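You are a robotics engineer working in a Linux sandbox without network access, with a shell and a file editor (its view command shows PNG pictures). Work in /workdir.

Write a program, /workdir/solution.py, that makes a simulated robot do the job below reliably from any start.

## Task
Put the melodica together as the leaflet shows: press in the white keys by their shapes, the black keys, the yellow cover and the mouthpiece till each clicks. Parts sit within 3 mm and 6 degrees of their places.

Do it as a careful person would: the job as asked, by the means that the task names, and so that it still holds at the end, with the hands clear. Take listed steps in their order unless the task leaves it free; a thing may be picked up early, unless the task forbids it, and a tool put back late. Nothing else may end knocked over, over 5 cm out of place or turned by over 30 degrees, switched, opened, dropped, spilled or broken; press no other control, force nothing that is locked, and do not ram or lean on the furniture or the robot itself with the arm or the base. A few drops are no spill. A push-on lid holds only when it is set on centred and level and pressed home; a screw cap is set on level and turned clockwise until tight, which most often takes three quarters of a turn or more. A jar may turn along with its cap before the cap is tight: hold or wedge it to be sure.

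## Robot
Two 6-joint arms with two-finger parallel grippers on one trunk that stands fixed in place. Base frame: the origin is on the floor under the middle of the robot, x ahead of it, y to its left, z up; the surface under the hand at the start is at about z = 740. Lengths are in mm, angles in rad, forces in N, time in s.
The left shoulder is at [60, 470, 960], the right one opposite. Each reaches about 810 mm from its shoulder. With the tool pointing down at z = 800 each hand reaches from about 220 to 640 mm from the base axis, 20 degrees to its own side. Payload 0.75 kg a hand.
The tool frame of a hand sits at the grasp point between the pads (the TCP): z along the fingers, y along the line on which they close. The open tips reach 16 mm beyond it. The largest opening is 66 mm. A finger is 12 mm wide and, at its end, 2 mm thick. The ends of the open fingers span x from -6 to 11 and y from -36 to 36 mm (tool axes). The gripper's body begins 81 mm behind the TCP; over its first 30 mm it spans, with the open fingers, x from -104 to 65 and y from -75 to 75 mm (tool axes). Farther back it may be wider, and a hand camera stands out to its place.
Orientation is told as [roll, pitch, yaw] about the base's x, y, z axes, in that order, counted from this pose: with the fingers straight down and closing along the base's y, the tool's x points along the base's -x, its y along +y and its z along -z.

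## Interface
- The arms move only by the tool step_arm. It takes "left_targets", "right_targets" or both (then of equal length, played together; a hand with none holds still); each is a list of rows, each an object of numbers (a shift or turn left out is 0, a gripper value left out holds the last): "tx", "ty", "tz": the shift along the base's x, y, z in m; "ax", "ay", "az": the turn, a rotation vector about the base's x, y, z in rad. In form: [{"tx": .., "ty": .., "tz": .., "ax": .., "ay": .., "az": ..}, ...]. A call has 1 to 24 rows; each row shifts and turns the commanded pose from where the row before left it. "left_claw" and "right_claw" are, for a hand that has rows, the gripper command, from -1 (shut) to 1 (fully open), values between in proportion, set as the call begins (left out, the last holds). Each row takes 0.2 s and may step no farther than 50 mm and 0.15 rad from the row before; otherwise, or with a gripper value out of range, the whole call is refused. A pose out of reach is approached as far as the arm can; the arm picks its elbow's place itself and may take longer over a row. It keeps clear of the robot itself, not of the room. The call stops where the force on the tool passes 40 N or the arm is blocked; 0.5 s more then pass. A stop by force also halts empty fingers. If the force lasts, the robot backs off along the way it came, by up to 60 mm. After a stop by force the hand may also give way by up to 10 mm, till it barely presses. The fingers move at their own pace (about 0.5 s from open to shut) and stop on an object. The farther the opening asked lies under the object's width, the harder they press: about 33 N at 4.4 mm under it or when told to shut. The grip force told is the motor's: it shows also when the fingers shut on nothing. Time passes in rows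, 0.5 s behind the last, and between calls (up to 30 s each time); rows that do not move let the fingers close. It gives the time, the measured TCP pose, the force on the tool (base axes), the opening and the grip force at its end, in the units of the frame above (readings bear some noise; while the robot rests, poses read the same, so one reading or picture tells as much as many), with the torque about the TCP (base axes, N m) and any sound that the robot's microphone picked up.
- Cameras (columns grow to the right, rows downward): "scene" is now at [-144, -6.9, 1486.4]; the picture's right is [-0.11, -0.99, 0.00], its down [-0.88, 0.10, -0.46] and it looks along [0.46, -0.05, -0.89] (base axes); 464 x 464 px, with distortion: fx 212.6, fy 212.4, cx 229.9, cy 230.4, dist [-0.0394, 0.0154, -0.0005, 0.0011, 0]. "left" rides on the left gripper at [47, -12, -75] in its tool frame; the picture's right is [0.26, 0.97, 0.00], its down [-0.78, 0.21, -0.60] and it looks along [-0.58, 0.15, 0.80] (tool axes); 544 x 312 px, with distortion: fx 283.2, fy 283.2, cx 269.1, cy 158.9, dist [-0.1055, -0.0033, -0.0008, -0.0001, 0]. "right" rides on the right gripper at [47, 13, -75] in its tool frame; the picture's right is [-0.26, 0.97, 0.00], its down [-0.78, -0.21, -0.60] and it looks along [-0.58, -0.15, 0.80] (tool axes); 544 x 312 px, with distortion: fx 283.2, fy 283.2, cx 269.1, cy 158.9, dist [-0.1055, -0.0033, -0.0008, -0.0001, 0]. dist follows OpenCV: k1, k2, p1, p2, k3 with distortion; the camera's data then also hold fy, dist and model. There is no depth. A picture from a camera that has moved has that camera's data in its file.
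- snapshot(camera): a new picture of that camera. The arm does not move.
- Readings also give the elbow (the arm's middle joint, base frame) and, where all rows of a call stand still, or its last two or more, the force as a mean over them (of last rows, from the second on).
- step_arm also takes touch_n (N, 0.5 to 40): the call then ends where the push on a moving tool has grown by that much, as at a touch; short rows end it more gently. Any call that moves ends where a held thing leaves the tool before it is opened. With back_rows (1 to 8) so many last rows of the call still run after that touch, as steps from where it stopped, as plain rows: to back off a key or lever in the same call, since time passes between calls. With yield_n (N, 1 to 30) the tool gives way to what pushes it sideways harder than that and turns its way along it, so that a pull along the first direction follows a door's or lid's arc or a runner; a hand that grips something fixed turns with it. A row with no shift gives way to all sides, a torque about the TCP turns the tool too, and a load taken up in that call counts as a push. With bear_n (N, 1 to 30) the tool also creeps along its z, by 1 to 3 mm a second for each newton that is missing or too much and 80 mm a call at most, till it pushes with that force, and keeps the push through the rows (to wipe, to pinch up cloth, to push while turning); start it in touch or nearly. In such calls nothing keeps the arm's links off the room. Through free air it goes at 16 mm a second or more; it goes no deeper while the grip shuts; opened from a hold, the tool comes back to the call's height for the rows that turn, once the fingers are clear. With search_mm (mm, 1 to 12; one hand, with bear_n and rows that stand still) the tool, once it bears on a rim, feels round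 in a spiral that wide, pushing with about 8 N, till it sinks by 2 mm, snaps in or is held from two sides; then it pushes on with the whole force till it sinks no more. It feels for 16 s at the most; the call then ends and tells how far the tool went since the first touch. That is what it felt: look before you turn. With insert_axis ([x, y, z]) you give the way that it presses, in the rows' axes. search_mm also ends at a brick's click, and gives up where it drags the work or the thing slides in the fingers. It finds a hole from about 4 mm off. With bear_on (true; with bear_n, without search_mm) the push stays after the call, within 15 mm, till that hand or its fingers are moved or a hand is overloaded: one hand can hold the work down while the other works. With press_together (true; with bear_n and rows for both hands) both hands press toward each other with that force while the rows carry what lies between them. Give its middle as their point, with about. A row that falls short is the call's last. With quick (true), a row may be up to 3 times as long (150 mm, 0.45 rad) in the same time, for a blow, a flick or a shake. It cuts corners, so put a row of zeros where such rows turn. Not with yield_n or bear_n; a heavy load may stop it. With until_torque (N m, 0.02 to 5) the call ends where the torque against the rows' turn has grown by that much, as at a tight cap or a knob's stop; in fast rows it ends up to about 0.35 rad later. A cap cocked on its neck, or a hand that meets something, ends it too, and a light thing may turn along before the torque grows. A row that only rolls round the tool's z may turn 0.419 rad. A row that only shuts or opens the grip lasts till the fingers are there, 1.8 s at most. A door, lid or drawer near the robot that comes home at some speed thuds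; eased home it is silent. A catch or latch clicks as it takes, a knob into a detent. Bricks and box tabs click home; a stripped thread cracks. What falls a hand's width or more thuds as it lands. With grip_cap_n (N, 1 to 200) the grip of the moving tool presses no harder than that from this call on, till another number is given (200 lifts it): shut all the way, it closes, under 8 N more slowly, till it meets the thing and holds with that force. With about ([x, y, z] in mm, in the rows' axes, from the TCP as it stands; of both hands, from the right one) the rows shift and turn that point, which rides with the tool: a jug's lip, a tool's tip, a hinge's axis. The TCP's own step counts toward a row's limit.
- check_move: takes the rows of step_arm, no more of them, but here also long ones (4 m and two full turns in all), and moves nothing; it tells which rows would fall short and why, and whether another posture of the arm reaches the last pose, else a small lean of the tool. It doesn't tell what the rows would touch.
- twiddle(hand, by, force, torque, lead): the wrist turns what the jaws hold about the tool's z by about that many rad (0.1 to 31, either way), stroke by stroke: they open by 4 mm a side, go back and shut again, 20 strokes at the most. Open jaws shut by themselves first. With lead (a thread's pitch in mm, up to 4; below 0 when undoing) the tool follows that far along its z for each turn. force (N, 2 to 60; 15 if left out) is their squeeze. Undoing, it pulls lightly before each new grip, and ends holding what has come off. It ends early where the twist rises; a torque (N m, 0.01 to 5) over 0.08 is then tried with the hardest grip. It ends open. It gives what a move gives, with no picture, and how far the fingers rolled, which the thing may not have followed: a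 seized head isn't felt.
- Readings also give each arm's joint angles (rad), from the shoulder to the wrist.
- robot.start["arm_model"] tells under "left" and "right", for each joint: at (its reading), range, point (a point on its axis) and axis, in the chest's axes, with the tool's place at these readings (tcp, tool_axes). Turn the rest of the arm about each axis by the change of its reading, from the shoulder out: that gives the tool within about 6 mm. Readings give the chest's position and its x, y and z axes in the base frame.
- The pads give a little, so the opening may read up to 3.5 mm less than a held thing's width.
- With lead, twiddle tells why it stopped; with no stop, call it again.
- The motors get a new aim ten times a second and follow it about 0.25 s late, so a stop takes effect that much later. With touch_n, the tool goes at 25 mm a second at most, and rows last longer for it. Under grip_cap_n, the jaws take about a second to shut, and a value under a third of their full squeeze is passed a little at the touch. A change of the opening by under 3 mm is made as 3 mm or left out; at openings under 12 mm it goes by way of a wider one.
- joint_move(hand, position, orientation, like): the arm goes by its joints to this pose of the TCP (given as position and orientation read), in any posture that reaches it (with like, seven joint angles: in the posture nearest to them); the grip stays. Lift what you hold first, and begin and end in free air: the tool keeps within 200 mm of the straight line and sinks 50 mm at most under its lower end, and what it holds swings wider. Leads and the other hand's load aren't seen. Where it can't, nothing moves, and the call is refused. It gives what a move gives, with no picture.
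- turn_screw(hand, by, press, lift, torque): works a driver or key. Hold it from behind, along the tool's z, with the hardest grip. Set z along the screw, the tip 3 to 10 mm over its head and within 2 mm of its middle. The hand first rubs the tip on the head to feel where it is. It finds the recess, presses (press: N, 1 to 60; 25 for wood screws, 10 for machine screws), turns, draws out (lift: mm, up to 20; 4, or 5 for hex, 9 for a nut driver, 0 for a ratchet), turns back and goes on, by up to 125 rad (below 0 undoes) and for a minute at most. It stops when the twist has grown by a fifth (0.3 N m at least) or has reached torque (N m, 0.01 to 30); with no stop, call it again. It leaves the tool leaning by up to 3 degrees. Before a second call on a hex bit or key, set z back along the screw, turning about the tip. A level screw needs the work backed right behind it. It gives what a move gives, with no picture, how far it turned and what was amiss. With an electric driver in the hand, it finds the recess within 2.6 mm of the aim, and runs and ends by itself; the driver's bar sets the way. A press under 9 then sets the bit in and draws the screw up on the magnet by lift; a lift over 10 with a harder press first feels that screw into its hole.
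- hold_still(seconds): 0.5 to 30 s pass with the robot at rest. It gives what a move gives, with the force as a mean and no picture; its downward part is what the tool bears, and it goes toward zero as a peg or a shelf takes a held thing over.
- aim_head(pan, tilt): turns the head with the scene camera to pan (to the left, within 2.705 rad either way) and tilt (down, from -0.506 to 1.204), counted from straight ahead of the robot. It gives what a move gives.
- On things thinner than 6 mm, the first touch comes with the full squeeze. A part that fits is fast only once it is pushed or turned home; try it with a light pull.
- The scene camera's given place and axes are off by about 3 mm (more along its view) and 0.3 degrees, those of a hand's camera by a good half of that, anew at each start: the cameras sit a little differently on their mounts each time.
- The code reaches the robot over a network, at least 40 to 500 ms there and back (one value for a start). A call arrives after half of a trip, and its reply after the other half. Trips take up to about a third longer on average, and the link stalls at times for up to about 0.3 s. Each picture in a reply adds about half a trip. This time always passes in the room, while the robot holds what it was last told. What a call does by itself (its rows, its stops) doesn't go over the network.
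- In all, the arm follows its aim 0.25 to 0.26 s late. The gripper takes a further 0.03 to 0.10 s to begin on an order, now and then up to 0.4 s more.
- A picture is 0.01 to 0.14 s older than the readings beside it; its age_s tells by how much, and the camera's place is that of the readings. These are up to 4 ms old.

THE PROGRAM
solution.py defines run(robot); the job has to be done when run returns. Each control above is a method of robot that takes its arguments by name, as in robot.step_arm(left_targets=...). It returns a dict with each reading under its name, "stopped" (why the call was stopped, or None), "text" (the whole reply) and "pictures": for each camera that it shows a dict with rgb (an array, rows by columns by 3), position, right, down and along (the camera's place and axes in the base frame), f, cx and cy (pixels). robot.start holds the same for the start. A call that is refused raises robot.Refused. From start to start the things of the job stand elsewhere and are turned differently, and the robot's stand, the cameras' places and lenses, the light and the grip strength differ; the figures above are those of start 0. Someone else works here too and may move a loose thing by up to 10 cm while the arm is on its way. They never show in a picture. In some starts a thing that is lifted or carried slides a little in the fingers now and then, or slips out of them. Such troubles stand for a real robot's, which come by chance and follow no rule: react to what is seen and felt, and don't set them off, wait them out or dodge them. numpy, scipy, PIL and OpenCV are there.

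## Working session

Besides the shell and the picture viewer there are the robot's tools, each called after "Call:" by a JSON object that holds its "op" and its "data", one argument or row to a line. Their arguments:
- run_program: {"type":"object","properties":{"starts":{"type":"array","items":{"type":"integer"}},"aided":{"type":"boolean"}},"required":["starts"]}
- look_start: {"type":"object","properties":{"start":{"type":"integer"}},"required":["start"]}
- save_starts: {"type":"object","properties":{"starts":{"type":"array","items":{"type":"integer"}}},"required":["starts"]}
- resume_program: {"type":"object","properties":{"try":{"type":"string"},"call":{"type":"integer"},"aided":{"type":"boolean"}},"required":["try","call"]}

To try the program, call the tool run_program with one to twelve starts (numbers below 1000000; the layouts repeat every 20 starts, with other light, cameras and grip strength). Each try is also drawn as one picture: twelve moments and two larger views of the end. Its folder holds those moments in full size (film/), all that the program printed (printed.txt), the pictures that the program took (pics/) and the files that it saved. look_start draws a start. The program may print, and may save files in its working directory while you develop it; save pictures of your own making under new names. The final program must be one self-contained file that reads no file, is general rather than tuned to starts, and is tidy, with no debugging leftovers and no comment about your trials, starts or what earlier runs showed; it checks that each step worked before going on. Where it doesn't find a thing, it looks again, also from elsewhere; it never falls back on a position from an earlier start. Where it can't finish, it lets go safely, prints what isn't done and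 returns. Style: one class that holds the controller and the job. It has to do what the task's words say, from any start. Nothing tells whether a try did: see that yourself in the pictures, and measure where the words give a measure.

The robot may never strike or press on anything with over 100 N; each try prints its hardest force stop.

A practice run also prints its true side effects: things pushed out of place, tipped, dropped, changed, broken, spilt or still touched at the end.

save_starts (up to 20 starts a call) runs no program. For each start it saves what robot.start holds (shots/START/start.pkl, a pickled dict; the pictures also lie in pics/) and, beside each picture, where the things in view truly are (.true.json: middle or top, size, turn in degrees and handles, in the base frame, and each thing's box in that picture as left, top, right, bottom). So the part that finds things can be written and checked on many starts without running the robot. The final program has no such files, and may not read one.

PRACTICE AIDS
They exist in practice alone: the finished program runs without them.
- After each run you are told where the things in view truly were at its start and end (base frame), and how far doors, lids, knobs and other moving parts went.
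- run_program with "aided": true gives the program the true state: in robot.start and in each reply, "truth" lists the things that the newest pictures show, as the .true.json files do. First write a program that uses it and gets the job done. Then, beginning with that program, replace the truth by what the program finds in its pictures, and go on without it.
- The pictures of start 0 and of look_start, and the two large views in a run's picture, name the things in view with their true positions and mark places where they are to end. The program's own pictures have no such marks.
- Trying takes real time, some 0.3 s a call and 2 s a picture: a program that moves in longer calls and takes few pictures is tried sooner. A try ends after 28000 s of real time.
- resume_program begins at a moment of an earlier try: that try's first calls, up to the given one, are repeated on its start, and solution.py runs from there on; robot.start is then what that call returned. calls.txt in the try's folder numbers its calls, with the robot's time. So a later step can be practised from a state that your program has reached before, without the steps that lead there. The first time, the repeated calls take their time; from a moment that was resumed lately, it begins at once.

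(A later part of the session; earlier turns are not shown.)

View /workdir/v/b1.png

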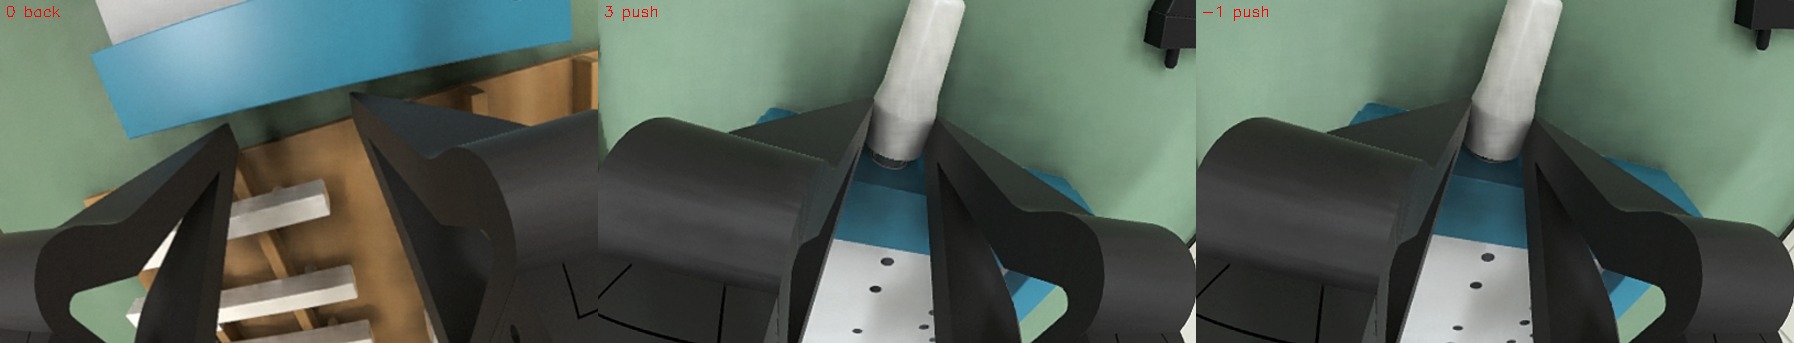

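```bash
cd /workdir && ls && wc -l src/*.py *.py
```

```text
__pycache__
a1.py
a10.py
a2.py
a3.py
a4.py
a5.py
a6.py
a7.py
a8.py
a9.py
b1.py
b2.py
b3.py
b4.py
b5.py
b6.py
b7.py
b8.py
b9.py
dev.py
devlib.py
exp1.py
exp2.py
hyst.pkl
mont.py
pics
plot.py
runs
sheet.py
shots
show.py
solution.py
src
start0
util.py
v
  291 src/p1_geometry.py
  119 src/p2_models.py
  257 src/p3_vision.py
  389 src/p5_controller.py
   17 a1.py
    5 a10.py
   57 a2.py
   42 a3.py
   25 a4.py
   24 a5.py
   19 a6.py
   30 a7.py
   17 a8.py
   36 a9.py
    3 b1.py
   26 b2.py
   29 b3.py
    8 b4.py
    7 b5.py
   30 b6.py
   40 b7.py
   31 b8.py
    7 b9.py
   46 dev.py
   24 devlib.py
   60 exp1.py
   98 exp2.py
    9 mont.py
   13 plot.py
   14 sheet.py
    6 show.py
   21 solution.py
   44 util.py
 1844 total
```

```bash
cd /workdir && cat src/p1_geometry.py src/p2_models.py
```

```text
"""Assemble the melodica with two arms, guided by model fits in the camera pictures.

Lengths are in mm and angles in rad; a pose is a 4 x 4 matrix. The body's frame
has x from the mouthpiece end along the keyboard, y toward the back wall and z
up from the table. Each part's frame lies parallel to it once the part is home.
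"""
import functools
import itertools
from types import SimpleNamespace as Record

import cv2
import numpy as np
from scipy.sparse.csgraph import dijkstra
from scipy.spatial import ConvexHull, cKDTree
from scipy.spatial.transform import Rotation

cv2.setNumThreads(1)
norm = np.linalg.norm
DEG = np.pi / 180
UP = np.array([0.0, 0.0, 1.0])
HANDS = ("left", "right")
OTHER = {"left": "right", "right": "left"}
SIDE = {"left": 1.0, "right": -1.0}


# ---------------------------------------------------------------- poses

def pose(shift=(0, 0, 0), turn=(0, 0, 0)):
    """A pose from a shift and a rotation vector or matrix."""
    turn = np.asarray(turn, float)
    result = np.eye(4)
    result[:3, :3] = turn if turn.ndim == 2 else cv2.Rodrigues(turn)[0]
    result[:3, 3] = shift
    return result


def inverse(p):
    result = np.zeros_like(p)
    result[..., :3, :3] = np.swapaxes(p[..., :3, :3], -1, -2)
    result[..., :3, 3] = -np.einsum("...ji,...j->...i", p[..., :3, :3], p[..., :3, 3])
    result[..., 3, 3] = 1
    return result


def twist(p):
    """Shift and rotation vector of a pose, as six numbers."""
    r = p[:3, :3]
    sine = np.array([r[2, 1] - r[1, 2], r[0, 2] - r[2, 0], r[1, 0] - r[0, 1]]) / 2
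    cosine = (np.trace(r) - 1) / 2
    if cosine < -0.9:
        return np.r_[p[:3, 3], Rotation.from_matrix(r).as_rotvec()]
    size = norm(sine) + 1e-15
    return np.r_[p[:3, 3], sine * np.arctan2(size, cosine) / size]


def untwist(six):
    return pose(six[:3], six[3:])


def carry(p, points):
    """Points given in the frame p, told in its parent frame."""
    return np.asarray(points, float) @ p[:3, :3].T + p[:3, 3]


def shifted(p, shift):
    """The pose moved along its parent's axes."""
    result = p.copy()
    result[..., :3, 3] += shift
    return result


def flat_pose(x, y, z, yaw):
    return pose((x, y, z), (0, 0, yaw))


def yaw_of(p):
    return np.arctan2(p[1, 0], p[0, 0])


def blend(a, b, share):
    return a @ untwist(share * twist(inverse(a) @ b))


def apart(a, b):
    """Distance and angle between two poses."""
    six = twist(inverse(a) @ b)
    return norm(six[:3]), norm(six[3:])


def unit(v):
    return v / (norm(v, axis=-1, keepdims=True) + 1e-12)


def rotations(axis, angles):
    """Rotation matrices about a coordinate axis, for an array of angles."""
    angles = np.asarray(angles, float)
    result = np.zeros(angles.shape + (3, 3))
    i, j = (axis + 1) % 3, (axis + 2) % 3
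    result[..., axis, axis] = 1
    result[..., i, i] = result[..., j, j] = np.cos(angles)
    result[..., j, i] = np.sin(angles)
    result[..., i, j] = -result[..., j, i]
    return result


FINGERS_DOWN = np.diag([-1.0, 1.0, -1.0])


def tool_pose(position, orientation=(0, 0, 0)):
    """A tool pose from a position and roll, pitch and yaw as the robot tells them."""
    return pose(position, Rotation.from_euler("xyz", orientation).as_matrix() @ FINGERS_DOWN)


# ---------------------------------------------------------------- arm kinematics

SHOULDER = {"left": np.array([60.0, 470.0, 960.0]), "right": np.array([60.0, -470.0, 960.0])}
UPPER_ARM, ELBOW_SKEW, FOREARM, HAND_LENGTH = 305.85, 0.19595, 300.0, 199.75
JOINT_LOW = np.array([-2.0, -1.2, 0.40, -2.9, 0.16, -2.92])
JOINT_HIGH = np.array([2.0, 1.19, 2.85, 2.9, 2.12, 2.92])


def forward(hand, q):
    """Tool pose, elbow and wrist for joint angles (any leading dimensions)."""
    q = np.asarray(q, float)
    swing = rotations(2, q[..., 0])
    fore = swing @ rotations(1, q[..., 1] + q[..., 2])
    elbow = SHOULDER[hand] + UPPER_ARM * (swing @ rotations(1, q[..., 1] + ELBOW_SKEW))[..., 2]
    wrist = elbow + FOREARM * fore[..., 2]
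    tool = np.zeros(q.shape[:-1] + (4, 4))
    tool[..., :3, :3] = (fore @ rotations(2, q[..., 3]) @ rotations(1, q[..., 4])
                         @ rotations(2, q[..., 5]))
    tool[..., :3, 3] = wrist + HAND_LENGTH * tool[..., :3, 2]
    tool[..., 3, 3] = 1
    return tool, elbow, wrist


def backward(hand, tool):
    """Joint angles for tool poses, elbow up and wrist bent down."""
    reach = tool[..., :3, 3] - HAND_LENGTH * tool[..., :3, 2] - SHOULDER[hand]
    q = np.zeros(tool.shape[:-2] + (6,))
    q[..., 0] = np.arctan2(reach[..., 1], reach[..., 0])
    cosine = ((reach ** 2).sum(-1) - UPPER_ARM ** 2 - FOREARM ** 2) / (2 * UPPER_ARM * FOREARM)
    bend = np.arccos(np.clip(cosine, -1, 1))
    q[..., 1] = (np.arctan2(norm(reach[..., :2], axis=-1), reach[..., 2]) - ELBOW_SKEW
                 - np.arctan2(FOREARM * np.sin(bend), UPPER_ARM + FOREARM * np.cos(bend)))
    q[..., 2] = bend + ELBOW_SKEW
    fore = rotations(2, q[..., 0]) @ rotations(1, q[..., 1] + q[..., 2])
    rest = np.swapaxes(fore, -1, -2) @ tool[..., :3, :3]
    q[..., 3] = np.arctan2(rest[..., 1, 2], rest[..., 0, 2])
    q[..., 4] = np.arccos(np.clip(rest[..., 2, 2], -1, 1))
    q[..., 5] = np.arctan2(rest[..., 2, 1], -rest[..., 2, 0])
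    return q


def joint_room(q):
    """How far the joints are from their nearest limit; below zero out of reach."""
    return np.minimum(q - JOINT_LOW, JOINT_HIGH - q).min(-1)


def weight_torque(q):
    """About what the arm's own weight asks of each joint, in N m."""
    fore = q[..., 1] + q[..., 2]
    s, c = np.sin(fore), np.cos(fore)
    s4, c4, s5, c5 = np.sin(q[..., 3]), np.cos(q[..., 3]), np.sin(q[..., 4]), np.cos(q[..., 4])
    torque = np.zeros_like(q)
    torque[..., 2] = 3.4 * s + 0.74 * (s * c5 + c * c4 * s5)
    torque[..., 1] = 6.1 * np.sin(q[..., 1] + ELBOW_SKEW) + torque[..., 2]
    torque[..., 3] = -0.74 * s * s4 * s5
    torque[..., 4] = 0.74 * (c * s5 + s * c4 * c5)
    return torque


# ---------------------------------------------------------------- solids

def solid(points):
    """The convex hull of points: its corners, face planes and edges."""
    points = np.asarray(points, float)
    hull = ConvexHull(points)
    edges, faces = [], []
    for i, (simplex, neighbours) in enumerate(zip(hull.simplices, hull.neighbors)):
        for k, j in enumerate(neighbours):
            if j > i and hull.equations[i, :3] @ hull.equations[j, :3] < 0.99999:
                edges.append(points[np.delete(simplex, k)])
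                faces.append(hull.equations[[i, j], :3])
    planes = np.unique(hull.equations.round(5) + 0.0, axis=0)
    return Record(corners=points[hull.vertices], planes=planes,
                  edges=np.array(edges), faces=np.array(faces))


def corners_of(xs, ys, zs):
    return np.array(list(itertools.product(xs, ys, zs)), float)


def box(xs, ys, zs):
    return solid(corners_of(xs, ys, zs))


def ring(centre, axis, radius, count=12):
    """Points on a circle or ellipse round a coordinate axis."""
    angles = np.arange(count) * 2 * np.pi / count
    first, second = np.broadcast_to(radius, 2)
    points = np.tile(np.asarray(centre, float), (count, 1))
    points[:, (axis + 1) % 3] += first * np.cos(angles)
    points[:, (axis + 2) % 3] += second * np.sin(angles)
    return points


def placed(one, p):
    """A solid carried to a pose, without its edges."""
    normals = one.planes[:, :3] @ p[:3, :3].T
    return Record(corners=carry(p, one.corners),
                  planes=np.c_[normals, one.planes[:, 3] - normals @ p[:3, 3]])


def outside(one, points):
    """How far points lie outside a solid at least; below zero within it."""
    return (points @ one.planes[:, :3].T + one.planes[:, 3]).max(-1)


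def skin(solids, step):
    """Points about a step apart on the solids' surfaces, their corners among them."""
    points = [one.corners for one in solids]
    count = sum(map(len, points))
    for one in solids:
        for triangle in one.corners[ConvexHull(one.corners).simplices]:
            cuts = int(2 * np.ptp(triangle, axis=0).max() / step) + 1
            a, b = np.nonzero(np.add.outer(np.arange(cuts + 1), np.arange(cuts + 1)) <= cuts)
            points.append(np.c_[a, b, cuts - a - b] @ triangle / cuts)
    points = np.vstack(points)
    return points[np.union1d(np.arange(count), np.unique(np.round(points / step), axis=0, return_index=True)[1])]


def room(poses, points, solids, most):
    """For each pose of a set of points, how near they come to the solids, up to most mm."""
    poses = np.asarray(poses, np.float32).reshape(-1, 4, 4)
    result = np.full(len(poses), float(most))
    points = np.c_[points, np.ones(len(points))].astype(np.float32)
    for chunk in np.array_split(np.arange(len(poses)), len(poses) * len(points) // 100000 + 1):
        if not len(chunk):
            continue
        cloud = np.array([(poses[chunk, axis] @ points.T).ravel() for axis in range(3)])
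        gaps = np.full(cloud.shape[1], most, np.float32)
        first, last = cloud.min(1), cloud.max(1)
        for one in solids:
            low, high = one.corners.min(0) - most, one.corners.max(0) + most
            if (low < last).all() and (high > first).all():
                near = np.flatnonzero((cloud[2] > float(low[2])) & (cloud[2] < float(high[2])))
                for axis in (0, 1):
                    near = near[(cloud[axis, near] > low[axis]) & (cloud[axis, near] < high[axis])]
                gaps[near] = np.minimum(gaps[near], (one.planes[:, :3] @ cloud[:, near] + one.planes[:, 3:]).max(0))
        result[chunk] = gaps.reshape(len(chunk), -1).min(1)
    return result


def hidden(points, eye, solids, grow=-0.05):
    """Which points one of the solids hides from the eye."""
    result = np.zeros(len(points), bool)
    for one in solids:
        near = points @ one.planes[:, :3].T + one.planes[:, 3] - grow
        far = one.planes[:, :3] @ eye + one.planes[:, 3] - grow
        slope = near - far
        crossing = near / np.where(np.abs(slope) < 1e-9, 1e-9, slope)
        enter = np.where(slope > -1e-9, crossing, 0).max(1)
        leave = np.where(slope <= -1e-9, crossing, 1).min(1)
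        result |= np.maximum(enter, 0) < np.minimum(leave, 1)
    return result


def shape_of(solids, step):
    """A union of solids with points strung along its outer edges."""
    rows = []
    for one in solids:
        for (a, b), faces in zip(one.edges, one.faces):
            count = max(1, int(round(norm(b - a) / step)))
            along = unit(b - a)
            across = unit(np.cross(faces, along))
            across *= -np.sign((across * faces[::-1]).sum(1))[:, None]
            offsets = one.corners - a
            across *= np.where(np.abs(offsets @ faces.T) < 0.01, offsets @ across.T, 0).max(0)[:, None]
            points = a + np.outer((np.arange(count) + 0.5) / count, b - a)
            for other in solids:
                if other is not one:
                    points = points[outside(other, points) > 0.06]
            rows += [np.r_[point, along, faces.ravel(), across.ravel()] for point in points]
    rows = np.array(rows)
    faces = rows[:, 6:12].reshape(-1, 2, 3)
    corners = np.vstack([one.corners for one in solids])
    return Record(solids=solids, points=rows[:, :3], along=rows[:, 3:6], faces=faces,
                  across=rows[:, 12:].reshape(-1, 2, 3), corners=corners,
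                  sharp=(faces[:, 0] * faces[:, 1]).sum(1) < 0.3,
                  middle=(corners.min(0) + corners.max(0)) / 2)


# ---------------------------------------------------------------- the gripper

TIP = np.array([3.45, 0.0, 15.4])
FULL_OPENING = 66.0


def finger_blades(opening):
    half = opening / 2
    return [solid(np.vstack([corners_of((-1.3, 8.2), s * (half + np.array([0.1, 1.56])), [15.4]),
                             corners_of((-20.4, 18.5), s * (half + np.array([5.3, 25.0])), [-37.15])]))
            for s in (1, -1)]


def finger_solids(opening):
    half = opening / 2
    knuckle = [(-20.4, -37), (18.5, -37), (25.5, -45), (27.5, -51), (24, -58), (17, -74), (-21, -74), (-28, -55)]
    return finger_blades(opening) + [
        solid([(x, s * (half + y), z) for x, z in knuckle for y in (5.3, 26.5)]) for s in (1, -1)]


def palm_solids(hand):
    camera_y = -13 * SIDE[hand]
    housing = [(-121, -121), (-108, -95), (-98, -95), (-58, -113), (-38, -116), (-38, -136), (-78, -141)]
    return [box((-22, 18), (-77, 77), (-99, -72)),
            solid(np.vstack([corners_of((-41, 33), (-25, 25), (-102, -88)),
                             corners_of((-22, 18), (-77, 77), (-99, -88))])),
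            box((17, 63), (camera_y - 12, camera_y + 12), (-95, -71)),
            box((-41, 16), (-26, 26), (-136, -98)),
            solid([(x, y, z) for x, z in housing for y in (-26, 26)]),
            solid(np.vstack([ring((0, 0, z), 2, 45, 8) for z in (-228, -130)]))]


def hand_solids(hand, opening):
    return finger_solids(opening) + palm_solids(hand)


@functools.lru_cache(None)
def hand_points(hand, opening, fine):
    """Points all over a gripper; if fine, they lie close together near the fingertips."""
    points = [skin(hand_solids(hand, opening), 11 if fine else 24)]
    if fine:
        blades = skin(finger_blades(opening), 2.5)
        points.append(blades[blades[:, 2] > -8])
    return np.vstack(points)


def arm_solids(hand, q, opening):
    tool, elbow, wrist = forward(hand, q)
    forearm = pose(elbow, rotations(2, q[0]) @ rotations(1, q[1] + q[2]))
    return [placed(one, tool) for one in hand_solids(hand, opening)] + [placed(FOREARM_SOLID, forearm)]


FOREARM_RADIUS = 45.0
FOREARM_SOLID = solid(np.vstack([ring((0, 0, z), 2, FOREARM_RADIUS, 8) for z in (-40, FOREARM)]))
TRUNK = [box((-300, 177), (-610, 610), (700, 834))] + [
    solid(np.vstack([ring((*SHOULDER[hand][:2], z), 2, 85, 8) for z in (830, 1010)])) for hand in HANDS]


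# ---------------------------------------------------------------- the melodica

PITCH = 21.5
PLATE_Z, BODY_Z, PEG_LENGTH = 24.5, 36.5, 9.0
WHITE_ORDER = ("L", "M", "R", "L", "M", "M", "R", "L", "M", "R")
TAIL = {"L": (-10.15, 4.7), "M": (-4.7, 4.7), "R": (-4.7, 10.15)}
WHITE_X, WHITE_Y = PITCH * (np.arange(10) - 4.5), -6.5
BLACK_X, BLACK_Y = PITCH * np.array([-4.0, -3, -1, 0, 1, 3, 4]), 16.6
COVER_Y = 49.5
PEGS = {kind: [(0, -36), (np.mean(TAIL[kind]), 36)] for kind in TAIL}
PEGS.update(black=[(0, -22.1), (0, 24.0)], cover=[(-119, 0), (119, 0)])
KEY_SEATS = ([(kind, pose((x, WHITE_Y, PLATE_Z))) for kind, x in zip(WHITE_ORDER, WHITE_X)]
             + [("black", pose((x, BLACK_Y, PLATE_Z))) for x in BLACK_X])
HOLES = np.array([carry(seat, (*peg, 0)) for kind, seat in KEY_SEATS for peg in PEGS[kind]])


def peg_solids(kind):
    return [solid(np.vstack([ring((*peg, z), 2, radius) for z, radius in ((0, 2.5), (-6.5, 2.5), (-PEG_LENGTH, 1))]))
            for peg in PEGS[kind]]


def white_solids(kind):
    return [box((-10.15, 10.15), (-56, -11.1), (0, 12)), box(TAIL[kind], (-11.1, 56), (0, 12))] + peg_solids(kind)


def black_solids():
    ridge = np.vstack([corners_of((-4.3, 4.3), (-33, 16), [12]), corners_of((-4.3, 4.3), (-27.8, 16), [21])])
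    return [box((-4.9, 4.9), (-33, 33), (0, 12)), solid(ridge)] + peg_solids("black")


def mouthpiece_solids():
    profiles = (((0, 5.6), (12.5, 5.6), (14, 4.6)), ((0, 10), (-14, 10), (-20.5, 8.6)),
                ((-20.5, 8.6), (-45.5, 7.1), (-48, 4.8)))
    return [solid(np.vstack([ring((x, 0, 0), 0, radius, 16) for x, radius in profile])) for profile in profiles]


def cover_solids():
    return [solid(np.vstack([corners_of((-134, 134), (-16, 16), (1, 7)),
                             corners_of((-133, 133), (-15, 15), (0, 8))]))] + peg_solids("cover")


def rack_solids(length, width, rails, height):
    return [box((-length / 2, length / 2), (-width / 2, width / 2), (0, 5))] + [
        box((side * x - 3, side * x + 3), (-width / 2, width / 2), (5, height)) for x in rails for side in (1, -1)]


BODY = shape_of([box((side * 108.5, side * 135), (-65, 66.5), (0, BODY_Z)) for side in (1, -1)]
                + [box((-108.5, 108.5), (50.5, 66.5), (0, BODY_Z)),
                   box((-108.5, 108.5), (-64.6, 50.5), (0, PLATE_Z))], 4)
SHAPES = {kind: shape_of(white_solids(kind), 2.5) for kind in TAIL}
SHAPES.update(black=shape_of(black_solids(), 1.8), cover=shape_of(cover_solids(), 3),
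              mouthpiece=shape_of(mouthpiece_solids(), 2))
WHITE_RACK = shape_of(rack_solids(264, 220, (46, 94), 17), 6)
BLACK_RACK = shape_of(rack_solids(170, 180, (36, 60), 17), 6)
LEAFLET = shape_of([solid(carry(pose(turn=(0, 0.55, 0)), corners_of((0, 3), (-211, 211), (0, 303))))], 10)
STANDS = {"cover": [box((side * 80, side * 90), (-23, 23), (-14, 0)) for side in (1, -1)],
          "mouthpiece": [box((-49, 11), (-18, 18), (-16, -10)), box((-22, 8), (-16.5, 16.5), (-16, -4))]}
SOCKET = pose((-135, -18.2, 20.1))
TONES = {kind: "light" for kind in SHAPES} | {"black": "dark", "cover": "any"}
```

```bash
cd /workdir && cat src/p3_vision.py
```

```text
# ---------------------------------------------------------------- cameras

def camera_pose(picture):
    axes = np.array([picture["right"], picture["down"], picture["along"]], float).T
    return pose(picture["position"], Rotation.from_matrix(axes).as_matrix())


def lens_of(picture):
    """fx, fy, cx, cy and the distortion's k1, k2, p1, p2."""
    return np.r_[picture["f"], picture.get("fy", picture["f"]), picture["cx"], picture["cy"],
                 np.asarray(picture.get("dist", np.zeros(5)), float)[:4]]


def project(lens, points):
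    """Pixels of points given in the camera's frame; those out of its field land far off."""
    fx, fy, cx, cy, k1, k2, p1, p2 = lens
    depth = np.maximum(points[..., 2], 2.0)
    x, y = points[..., 0] / depth, points[..., 1] / depth
    r2 = np.minimum(x * x + y * y, 2.4)
    radial = 1 + k1 * r2 + k2 * r2 * r2
    near = r2 < 2.4
    return np.stack([fx * (x * radial + near * (2 * p1 * x * y + p2 * (r2 + 2 * x * x))) + cx,
                     fy * (y * radial + near * (p1 * (r2 + 2 * y * y) + 2 * p2 * x * y)) + cy], -1)


def pixels_of(view, points):
    return project(view.lens, carry(inverse(view.pose), points))


def rays_of(lens, pixels):
    matrix = np.array([[lens[0], 0, lens[2]], [0, lens[1], lens[3]], [0, 0, 1]])
    flat = cv2.undistortPointsIter(np.asarray(pixels, float).reshape(-1, 1, 2), matrix,
                                   lens[4:].copy(), None, None, (3, 30, 1e-9)).reshape(-1, 2)
    return np.c_[flat, np.ones(len(flat))]


def on_level(view, pixels, z):
    """Where the rays through pixels meet the level z."""
    rays = rays_of(view.lens, pixels) @ view.pose[:3, :3].T
    eye = view.pose[:3, 3]
    return eye + rays * ((z - eye[2]) / np.minimum(rays[:, 2:], -1e-3))


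def sample(image, pixels, border=0.0):
    """The image's values at pixels of any array shape."""
    flat = np.asarray(pixels, np.float32).reshape(-1, 2)
    count = len(flat)
    grid = np.vstack([flat, np.zeros((256 - count % 256, 2), np.float32)]).reshape(-1, 256, 2)
    values = cv2.remap(image, grid, None, cv2.INTER_LINEAR,
                       borderMode=cv2.BORDER_CONSTANT, borderValue=(border,) * 3)
    return values.reshape((-1,) + image.shape[2:])[:count].reshape(pixels.shape[:-1] + image.shape[2:])


def silhouette(view, solids, p=None):
    """Mask of the pixels that solids cover when they stand at the pose p."""
    relative = inverse(view.pose) if p is None else inverse(view.pose) @ p
    mask = np.zeros(view.rgb.shape[:2], np.uint8)
    share = np.linspace(0, 1, 6)[:-1, None, None]
    for one in solids:
        corners = carry(relative, one.corners)
        front, back = corners[corners[:, 2] >= 4], corners[corners[:, 2] < 4]
        if not len(front):
            continue
        cut = (front[:, None, 2:] - 4) / (front[:, None, 2:] - back[None, :, 2:])
        front = np.vstack([front, (front[:, None] + cut * (back[None] - front[:, None])).reshape(-1, 3)])
        hull = cv2.convexHull((front[:, :2] / front[:, 2:]).astype(np.float32))[:, 0]
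        rim = (hull + share * (np.roll(hull, -1, 0) - hull)).transpose(1, 0, 2).reshape(-1, 2)
        rim = project(view.lens, 10 * np.c_[rim, np.ones(len(rim))])
        cv2.fillPoly(mask, [np.round(np.clip(rim, -3e4, 3e4) * 16).astype(np.int32)], 1, shift=4)
    return mask


def grown(mask, radius):
    return cv2.dilate(mask.astype(np.uint8), disc(radius))


def disc(radius):
    return cv2.getStructuringElement(cv2.MORPH_ELLIPSE, (2 * radius + 1, 2 * radius + 1))


def pixel_slopes(lens, relative, points):
    """Pixels of a thing's points, and how they move with a shift along each of its axes."""
    seen = carry(relative, points)
    pixels = project(lens, seen)
    moved = project(lens, seen[:, None] + 0.01 * relative[:3, :3].T)
    return pixels, (moved - pixels[:, None]) / 0.01


# ---------------------------------------------------------------- edge fitting

def visible_edges(view, shape, p, creases=True, screens=()):
    """The shape's edge points that the view should show, with their pixels and normals."""
    relative = inverse(view.pose) @ p
    eye = inverse(relative)[:3, 3]
    facing = np.einsum("nfk,nk->nf", shape.faces, eye - shape.points) > 0
    outline = facing[:, 0] != facing[:, 1]
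    index = np.flatnonzero(outline | (creases & shape.sharp & facing.all(1)))
    seen = carry(relative, shape.points[index])
    index = index[(seen[:, 2] > 15) & (sample(view.clear, project(view.lens, seen)) > 0.99)]
    index = index[~hidden(shape.points[index], eye, shape.solids)]
    if len(screens):
        index = index[~hidden(carry(p, shape.points[index]), view.pose[:3, 3], screens, 0.6)]
    points = shape.points[index]
    pixels, slopes = pixel_slopes(view.lens, relative, points)
    tangent = unit(np.einsum("nk,nkc->nc", shape.along[index], slopes))
    normal = tangent[:, ::-1] * [1, -1]
    widths = np.einsum("nfk,nkc,nc->nf", shape.across[index], slopes, normal)
    rise = np.where(facing[index], shape.faces[index] @ p[2, :3], -2)
    normal = normal * np.where(widths[np.arange(len(index)), rise.argmax(1)] > 0, -1, 1)[:, None]
    return Record(points=points, pixels=pixels, normal=normal, tangent=tangent,
                  slope=np.einsum("nkc,nc->nk", slopes, normal), outline=outline[index],
                  lit=rise.max(1) > 0.75, sharp=shape.sharp[index],
                  width=np.where(facing[index], np.abs(widths), 99).min(1))


def edge_offsets(view, edges, reach, tone):
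    """How far along its normal each edge lies in the picture, and how plain it is there."""
    steps = np.arange(-np.ceil(reach) - 1, np.ceil(reach) + 1.1, 0.5)
    line = edges.pixels[:, None] + steps[:, None] * edges.normal[:, None]
    beside = np.array([-1.2, 0, 1.2])[:, None, None, None] * edges.tangent[:, None]
    profile = sample(view.rgb, line + beside).mean(0)
    change = profile[:, 2:] - profile[:, :-2]
    strength = norm(change, axis=-1)
    brighter = change.sum(-1) > 0
    if tone == "dark":
        strength = strength * brighter * np.clip(0.3 / (profile[:, :-2].max(-1) + 0.02), 0.4, 1.6)
    elif tone == "light":
        strength = strength * ~(brighter & edges.lit[:, None])
    strength = strength * (sample(view.clear, line[:, 1:-1]) > 0.5)
    before, middle, after = strength[:, :-2], strength[:, 1:-1], strength[:, 2:]
    peak = (middle >= before) & (middle > after) & (before > 0) & (after > 0) & (middle > 0.025)
    merit = peak * np.sqrt(middle) * np.exp(-0.7 * (steps[2:-2] / reach) ** 2)
    best = np.arange(len(merit)), merit.argmax(1)
    bend = np.minimum(before[best] - 2 * middle[best] + after[best], -1e-6)
    offset = steps[2:-2][best[1]] + np.clip(0.25 * (before[best] - after[best]) / bend, -0.3, 0.3)
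    return offset, middle[best] * peak[best]


def edge_equations(view, shape, p, reach, tone, screens=()):
    """One equation in the pose's twist for each visible edge point, with its weight."""
    edges = visible_edges(view, shape, p, tone != "dark", screens)
    offset, strength = edge_offsets(view, edges, reach, tone)
    weight = np.clip(strength / 0.12, 0, 1)
    if tone != "dark":
        weight = weight * np.where(edges.sharp & (edges.width < 2.5), np.where(edges.lit, 0.5, 0.05), 1)
    if tone == "light" and reach > 3:
        weight = weight * np.where(edges.lit, 1, 0.3)
    return Record(rows=np.c_[edges.slope, np.cross(edges.points, edges.slope)], offset=offset,
                  weight=weight, edges=edges)


def stiffness(shift, turn):
    """Information matrix of a pose that is known to so many mm and degrees."""
    return np.diag(np.r_[np.broadcast_to(shift, 3), np.broadcast_to(turn, 3) * DEG] ** -2.0)


def fit_edges(views, shape, start, prior, tone, reaches=(8, 5, 3, 2, 2), screens=(), mean=None):
    """Refine a shape's pose so that its edges lie on those in the views.

    The prior, an information matrix in the shape's axes, pulls toward mean
    (the start if left out). The result's share tells how much of the visible
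    outline was found where the pose has it.
    """
    p, mean = start, start if mean is None else mean
    information, count, share = prior, 0, 0.0
    for reach in reaches:
        found = [edge_equations(view, shape, p, reach, tone, screens) for view in views]
        rows, offset, weight = (np.concatenate([getattr(one, name) for one in found])
                                for name in ("rows", "offset", "weight"))
        count = len(offset)
        if count < 8:
            return Record(pose=p, share=0.0, count=count, information=prior)
        drift = twist(inverse(mean) @ p)
        step = np.zeros(6)
        for scale in np.maximum(reach * np.array([0.6, 0.4, 0.25, 0.2]), 0.4):
            trust = weight / (1 + ((offset - rows @ step) / scale) ** 2) ** 2 / max(scale, 0.6) ** 2
            information = prior + rows.T @ (rows * trust[:, None])
            step = np.linalg.solve(information, rows.T @ (trust * offset) - prior @ drift)
        p = p @ untwist(step)
        share = np.mean((weight > 0) * np.exp(-0.5 * ((offset - rows @ step) / 0.9) ** 2))
    return Record(pose=p, share=share, count=count, information=information)


# ---------------------------------------------------------------- the hole plate

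def dark_spots(view):
    """Centres of the small dark spots that lie on an even, pale ground."""
    grey = view.rgb.mean(2)
    ground = cv2.morphologyEx(cv2.GaussianBlur(grey, (0, 0), 1), cv2.MORPH_CLOSE, np.ones((27, 27)))
    count, labels, stats, _ = cv2.connectedComponentsWithStats((grey < 0.66 * ground).astype(np.uint8))
    height, width = grey.shape
    spots = []
    for i in range(1, count):
        x, y, w, h, area = stats[i]
        if (not 3 <= area <= 500 or max(w, h) > 3 * min(w, h) or area < 0.45 * w * h
                or min(x, y, width - x - w, height - y - h) < 4):
            continue
        window = np.s_[y - 4:y + h + 4, x - 4:x + w + 4]
        inner = grown(labels[window] == i, 2) > 0
        rim = (grown(inner, 1) > 0) & ~inner
        level = np.median(grey[window][rim])
        colour = view.rgb[window][rim].mean(0)
        if grey[window][rim].min() < 0.72 * level or level < 0.3 or np.ptp(colour) > 0.27 * colour.max():
            continue
        weight = np.clip((0.87 - grey[window] / level) / 0.45, 0, 1) * inner
        if weight.sum() > 0.8:
            rows, columns = np.mgrid[window]
            spots.append([(weight * columns).sum() / weight.sum(), (weight * rows).sum() / weight.sum()])
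    return np.array(spots).reshape(-1, 2)


def fit_points(lens, relative, points, pixels):
    """Refine a thing's pose in the camera's frame from its points' pixels."""
    information = np.eye(6)
    for _ in range(4):
        seen, slopes = pixel_slopes(lens, relative, points)
        slopes = slopes.transpose(0, 2, 1)
        rows = np.concatenate([slopes, np.cross(points[:, None], slopes)], -1).reshape(-1, 6)
        information = rows.T @ rows + stiffness(60, 15)
        relative = relative @ untwist(np.linalg.solve(information, rows.T @ (pixels - seen).ravel()))
    return relative, information


def match_holes(view, spots, body, slack):
    """Tell which holes the spots are, when the body is known to within slack mm."""
    if len(spots) < 9:
        return None
    local = carry(inverse(body), on_level(view, spots, body[2, 3] + PLATE_Z))
    near = (np.abs(local[:, 0]) < 115 + slack) & (np.abs(local[:, 1]) < 55 + slack)
    spots, local = spots[near], local[near, :2]
    if len(spots) < 9:
        return None
    tree = cKDTree(HOLES[:, :2])
    guesses = []
    for anchor in np.argsort(norm(local - np.median(local, 0), axis=1))[:2]:
        for hole in tree.query_ball_point(local[anchor], slack):
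            tries = []
            for turn, scale in itertools.product(np.linspace(-0.15, 0.15, 9), (0.92, 1, 1.08)):
                moved = scale * (local - local[anchor]) @ rotations(2, turn)[:2, :2] + HOLES[hole, :2]
                gap, index = tree.query(moved)
                tries.append((np.exp(-gap ** 2 / 14).sum(), gap < 4, index))
            guesses.append(max(tries, key=lambda one: one[0]))
    best = None
    for _, good, index in sorted(guesses, key=lambda one: -one[0])[:8]:
        relative = inverse(view.pose) @ body
        for limit in (4.0, 2.5, 1.5, 0.8):
            if good.sum() < 6:
                break
            relative, _ = fit_points(view.lens, relative, HOLES[index[good]], spots[good])
            gap, index = cKDTree(project(view.lens, carry(relative, HOLES))).query(spots)
            good = gap < limit
        else:
            if good.sum() >= max(9, 0.75 * len(spots)) and (best is None or good.sum() > len(best.pixels)):
                best = Record(relative=relative, points=HOLES[index[good]], pixels=spots[good])
    return best
```

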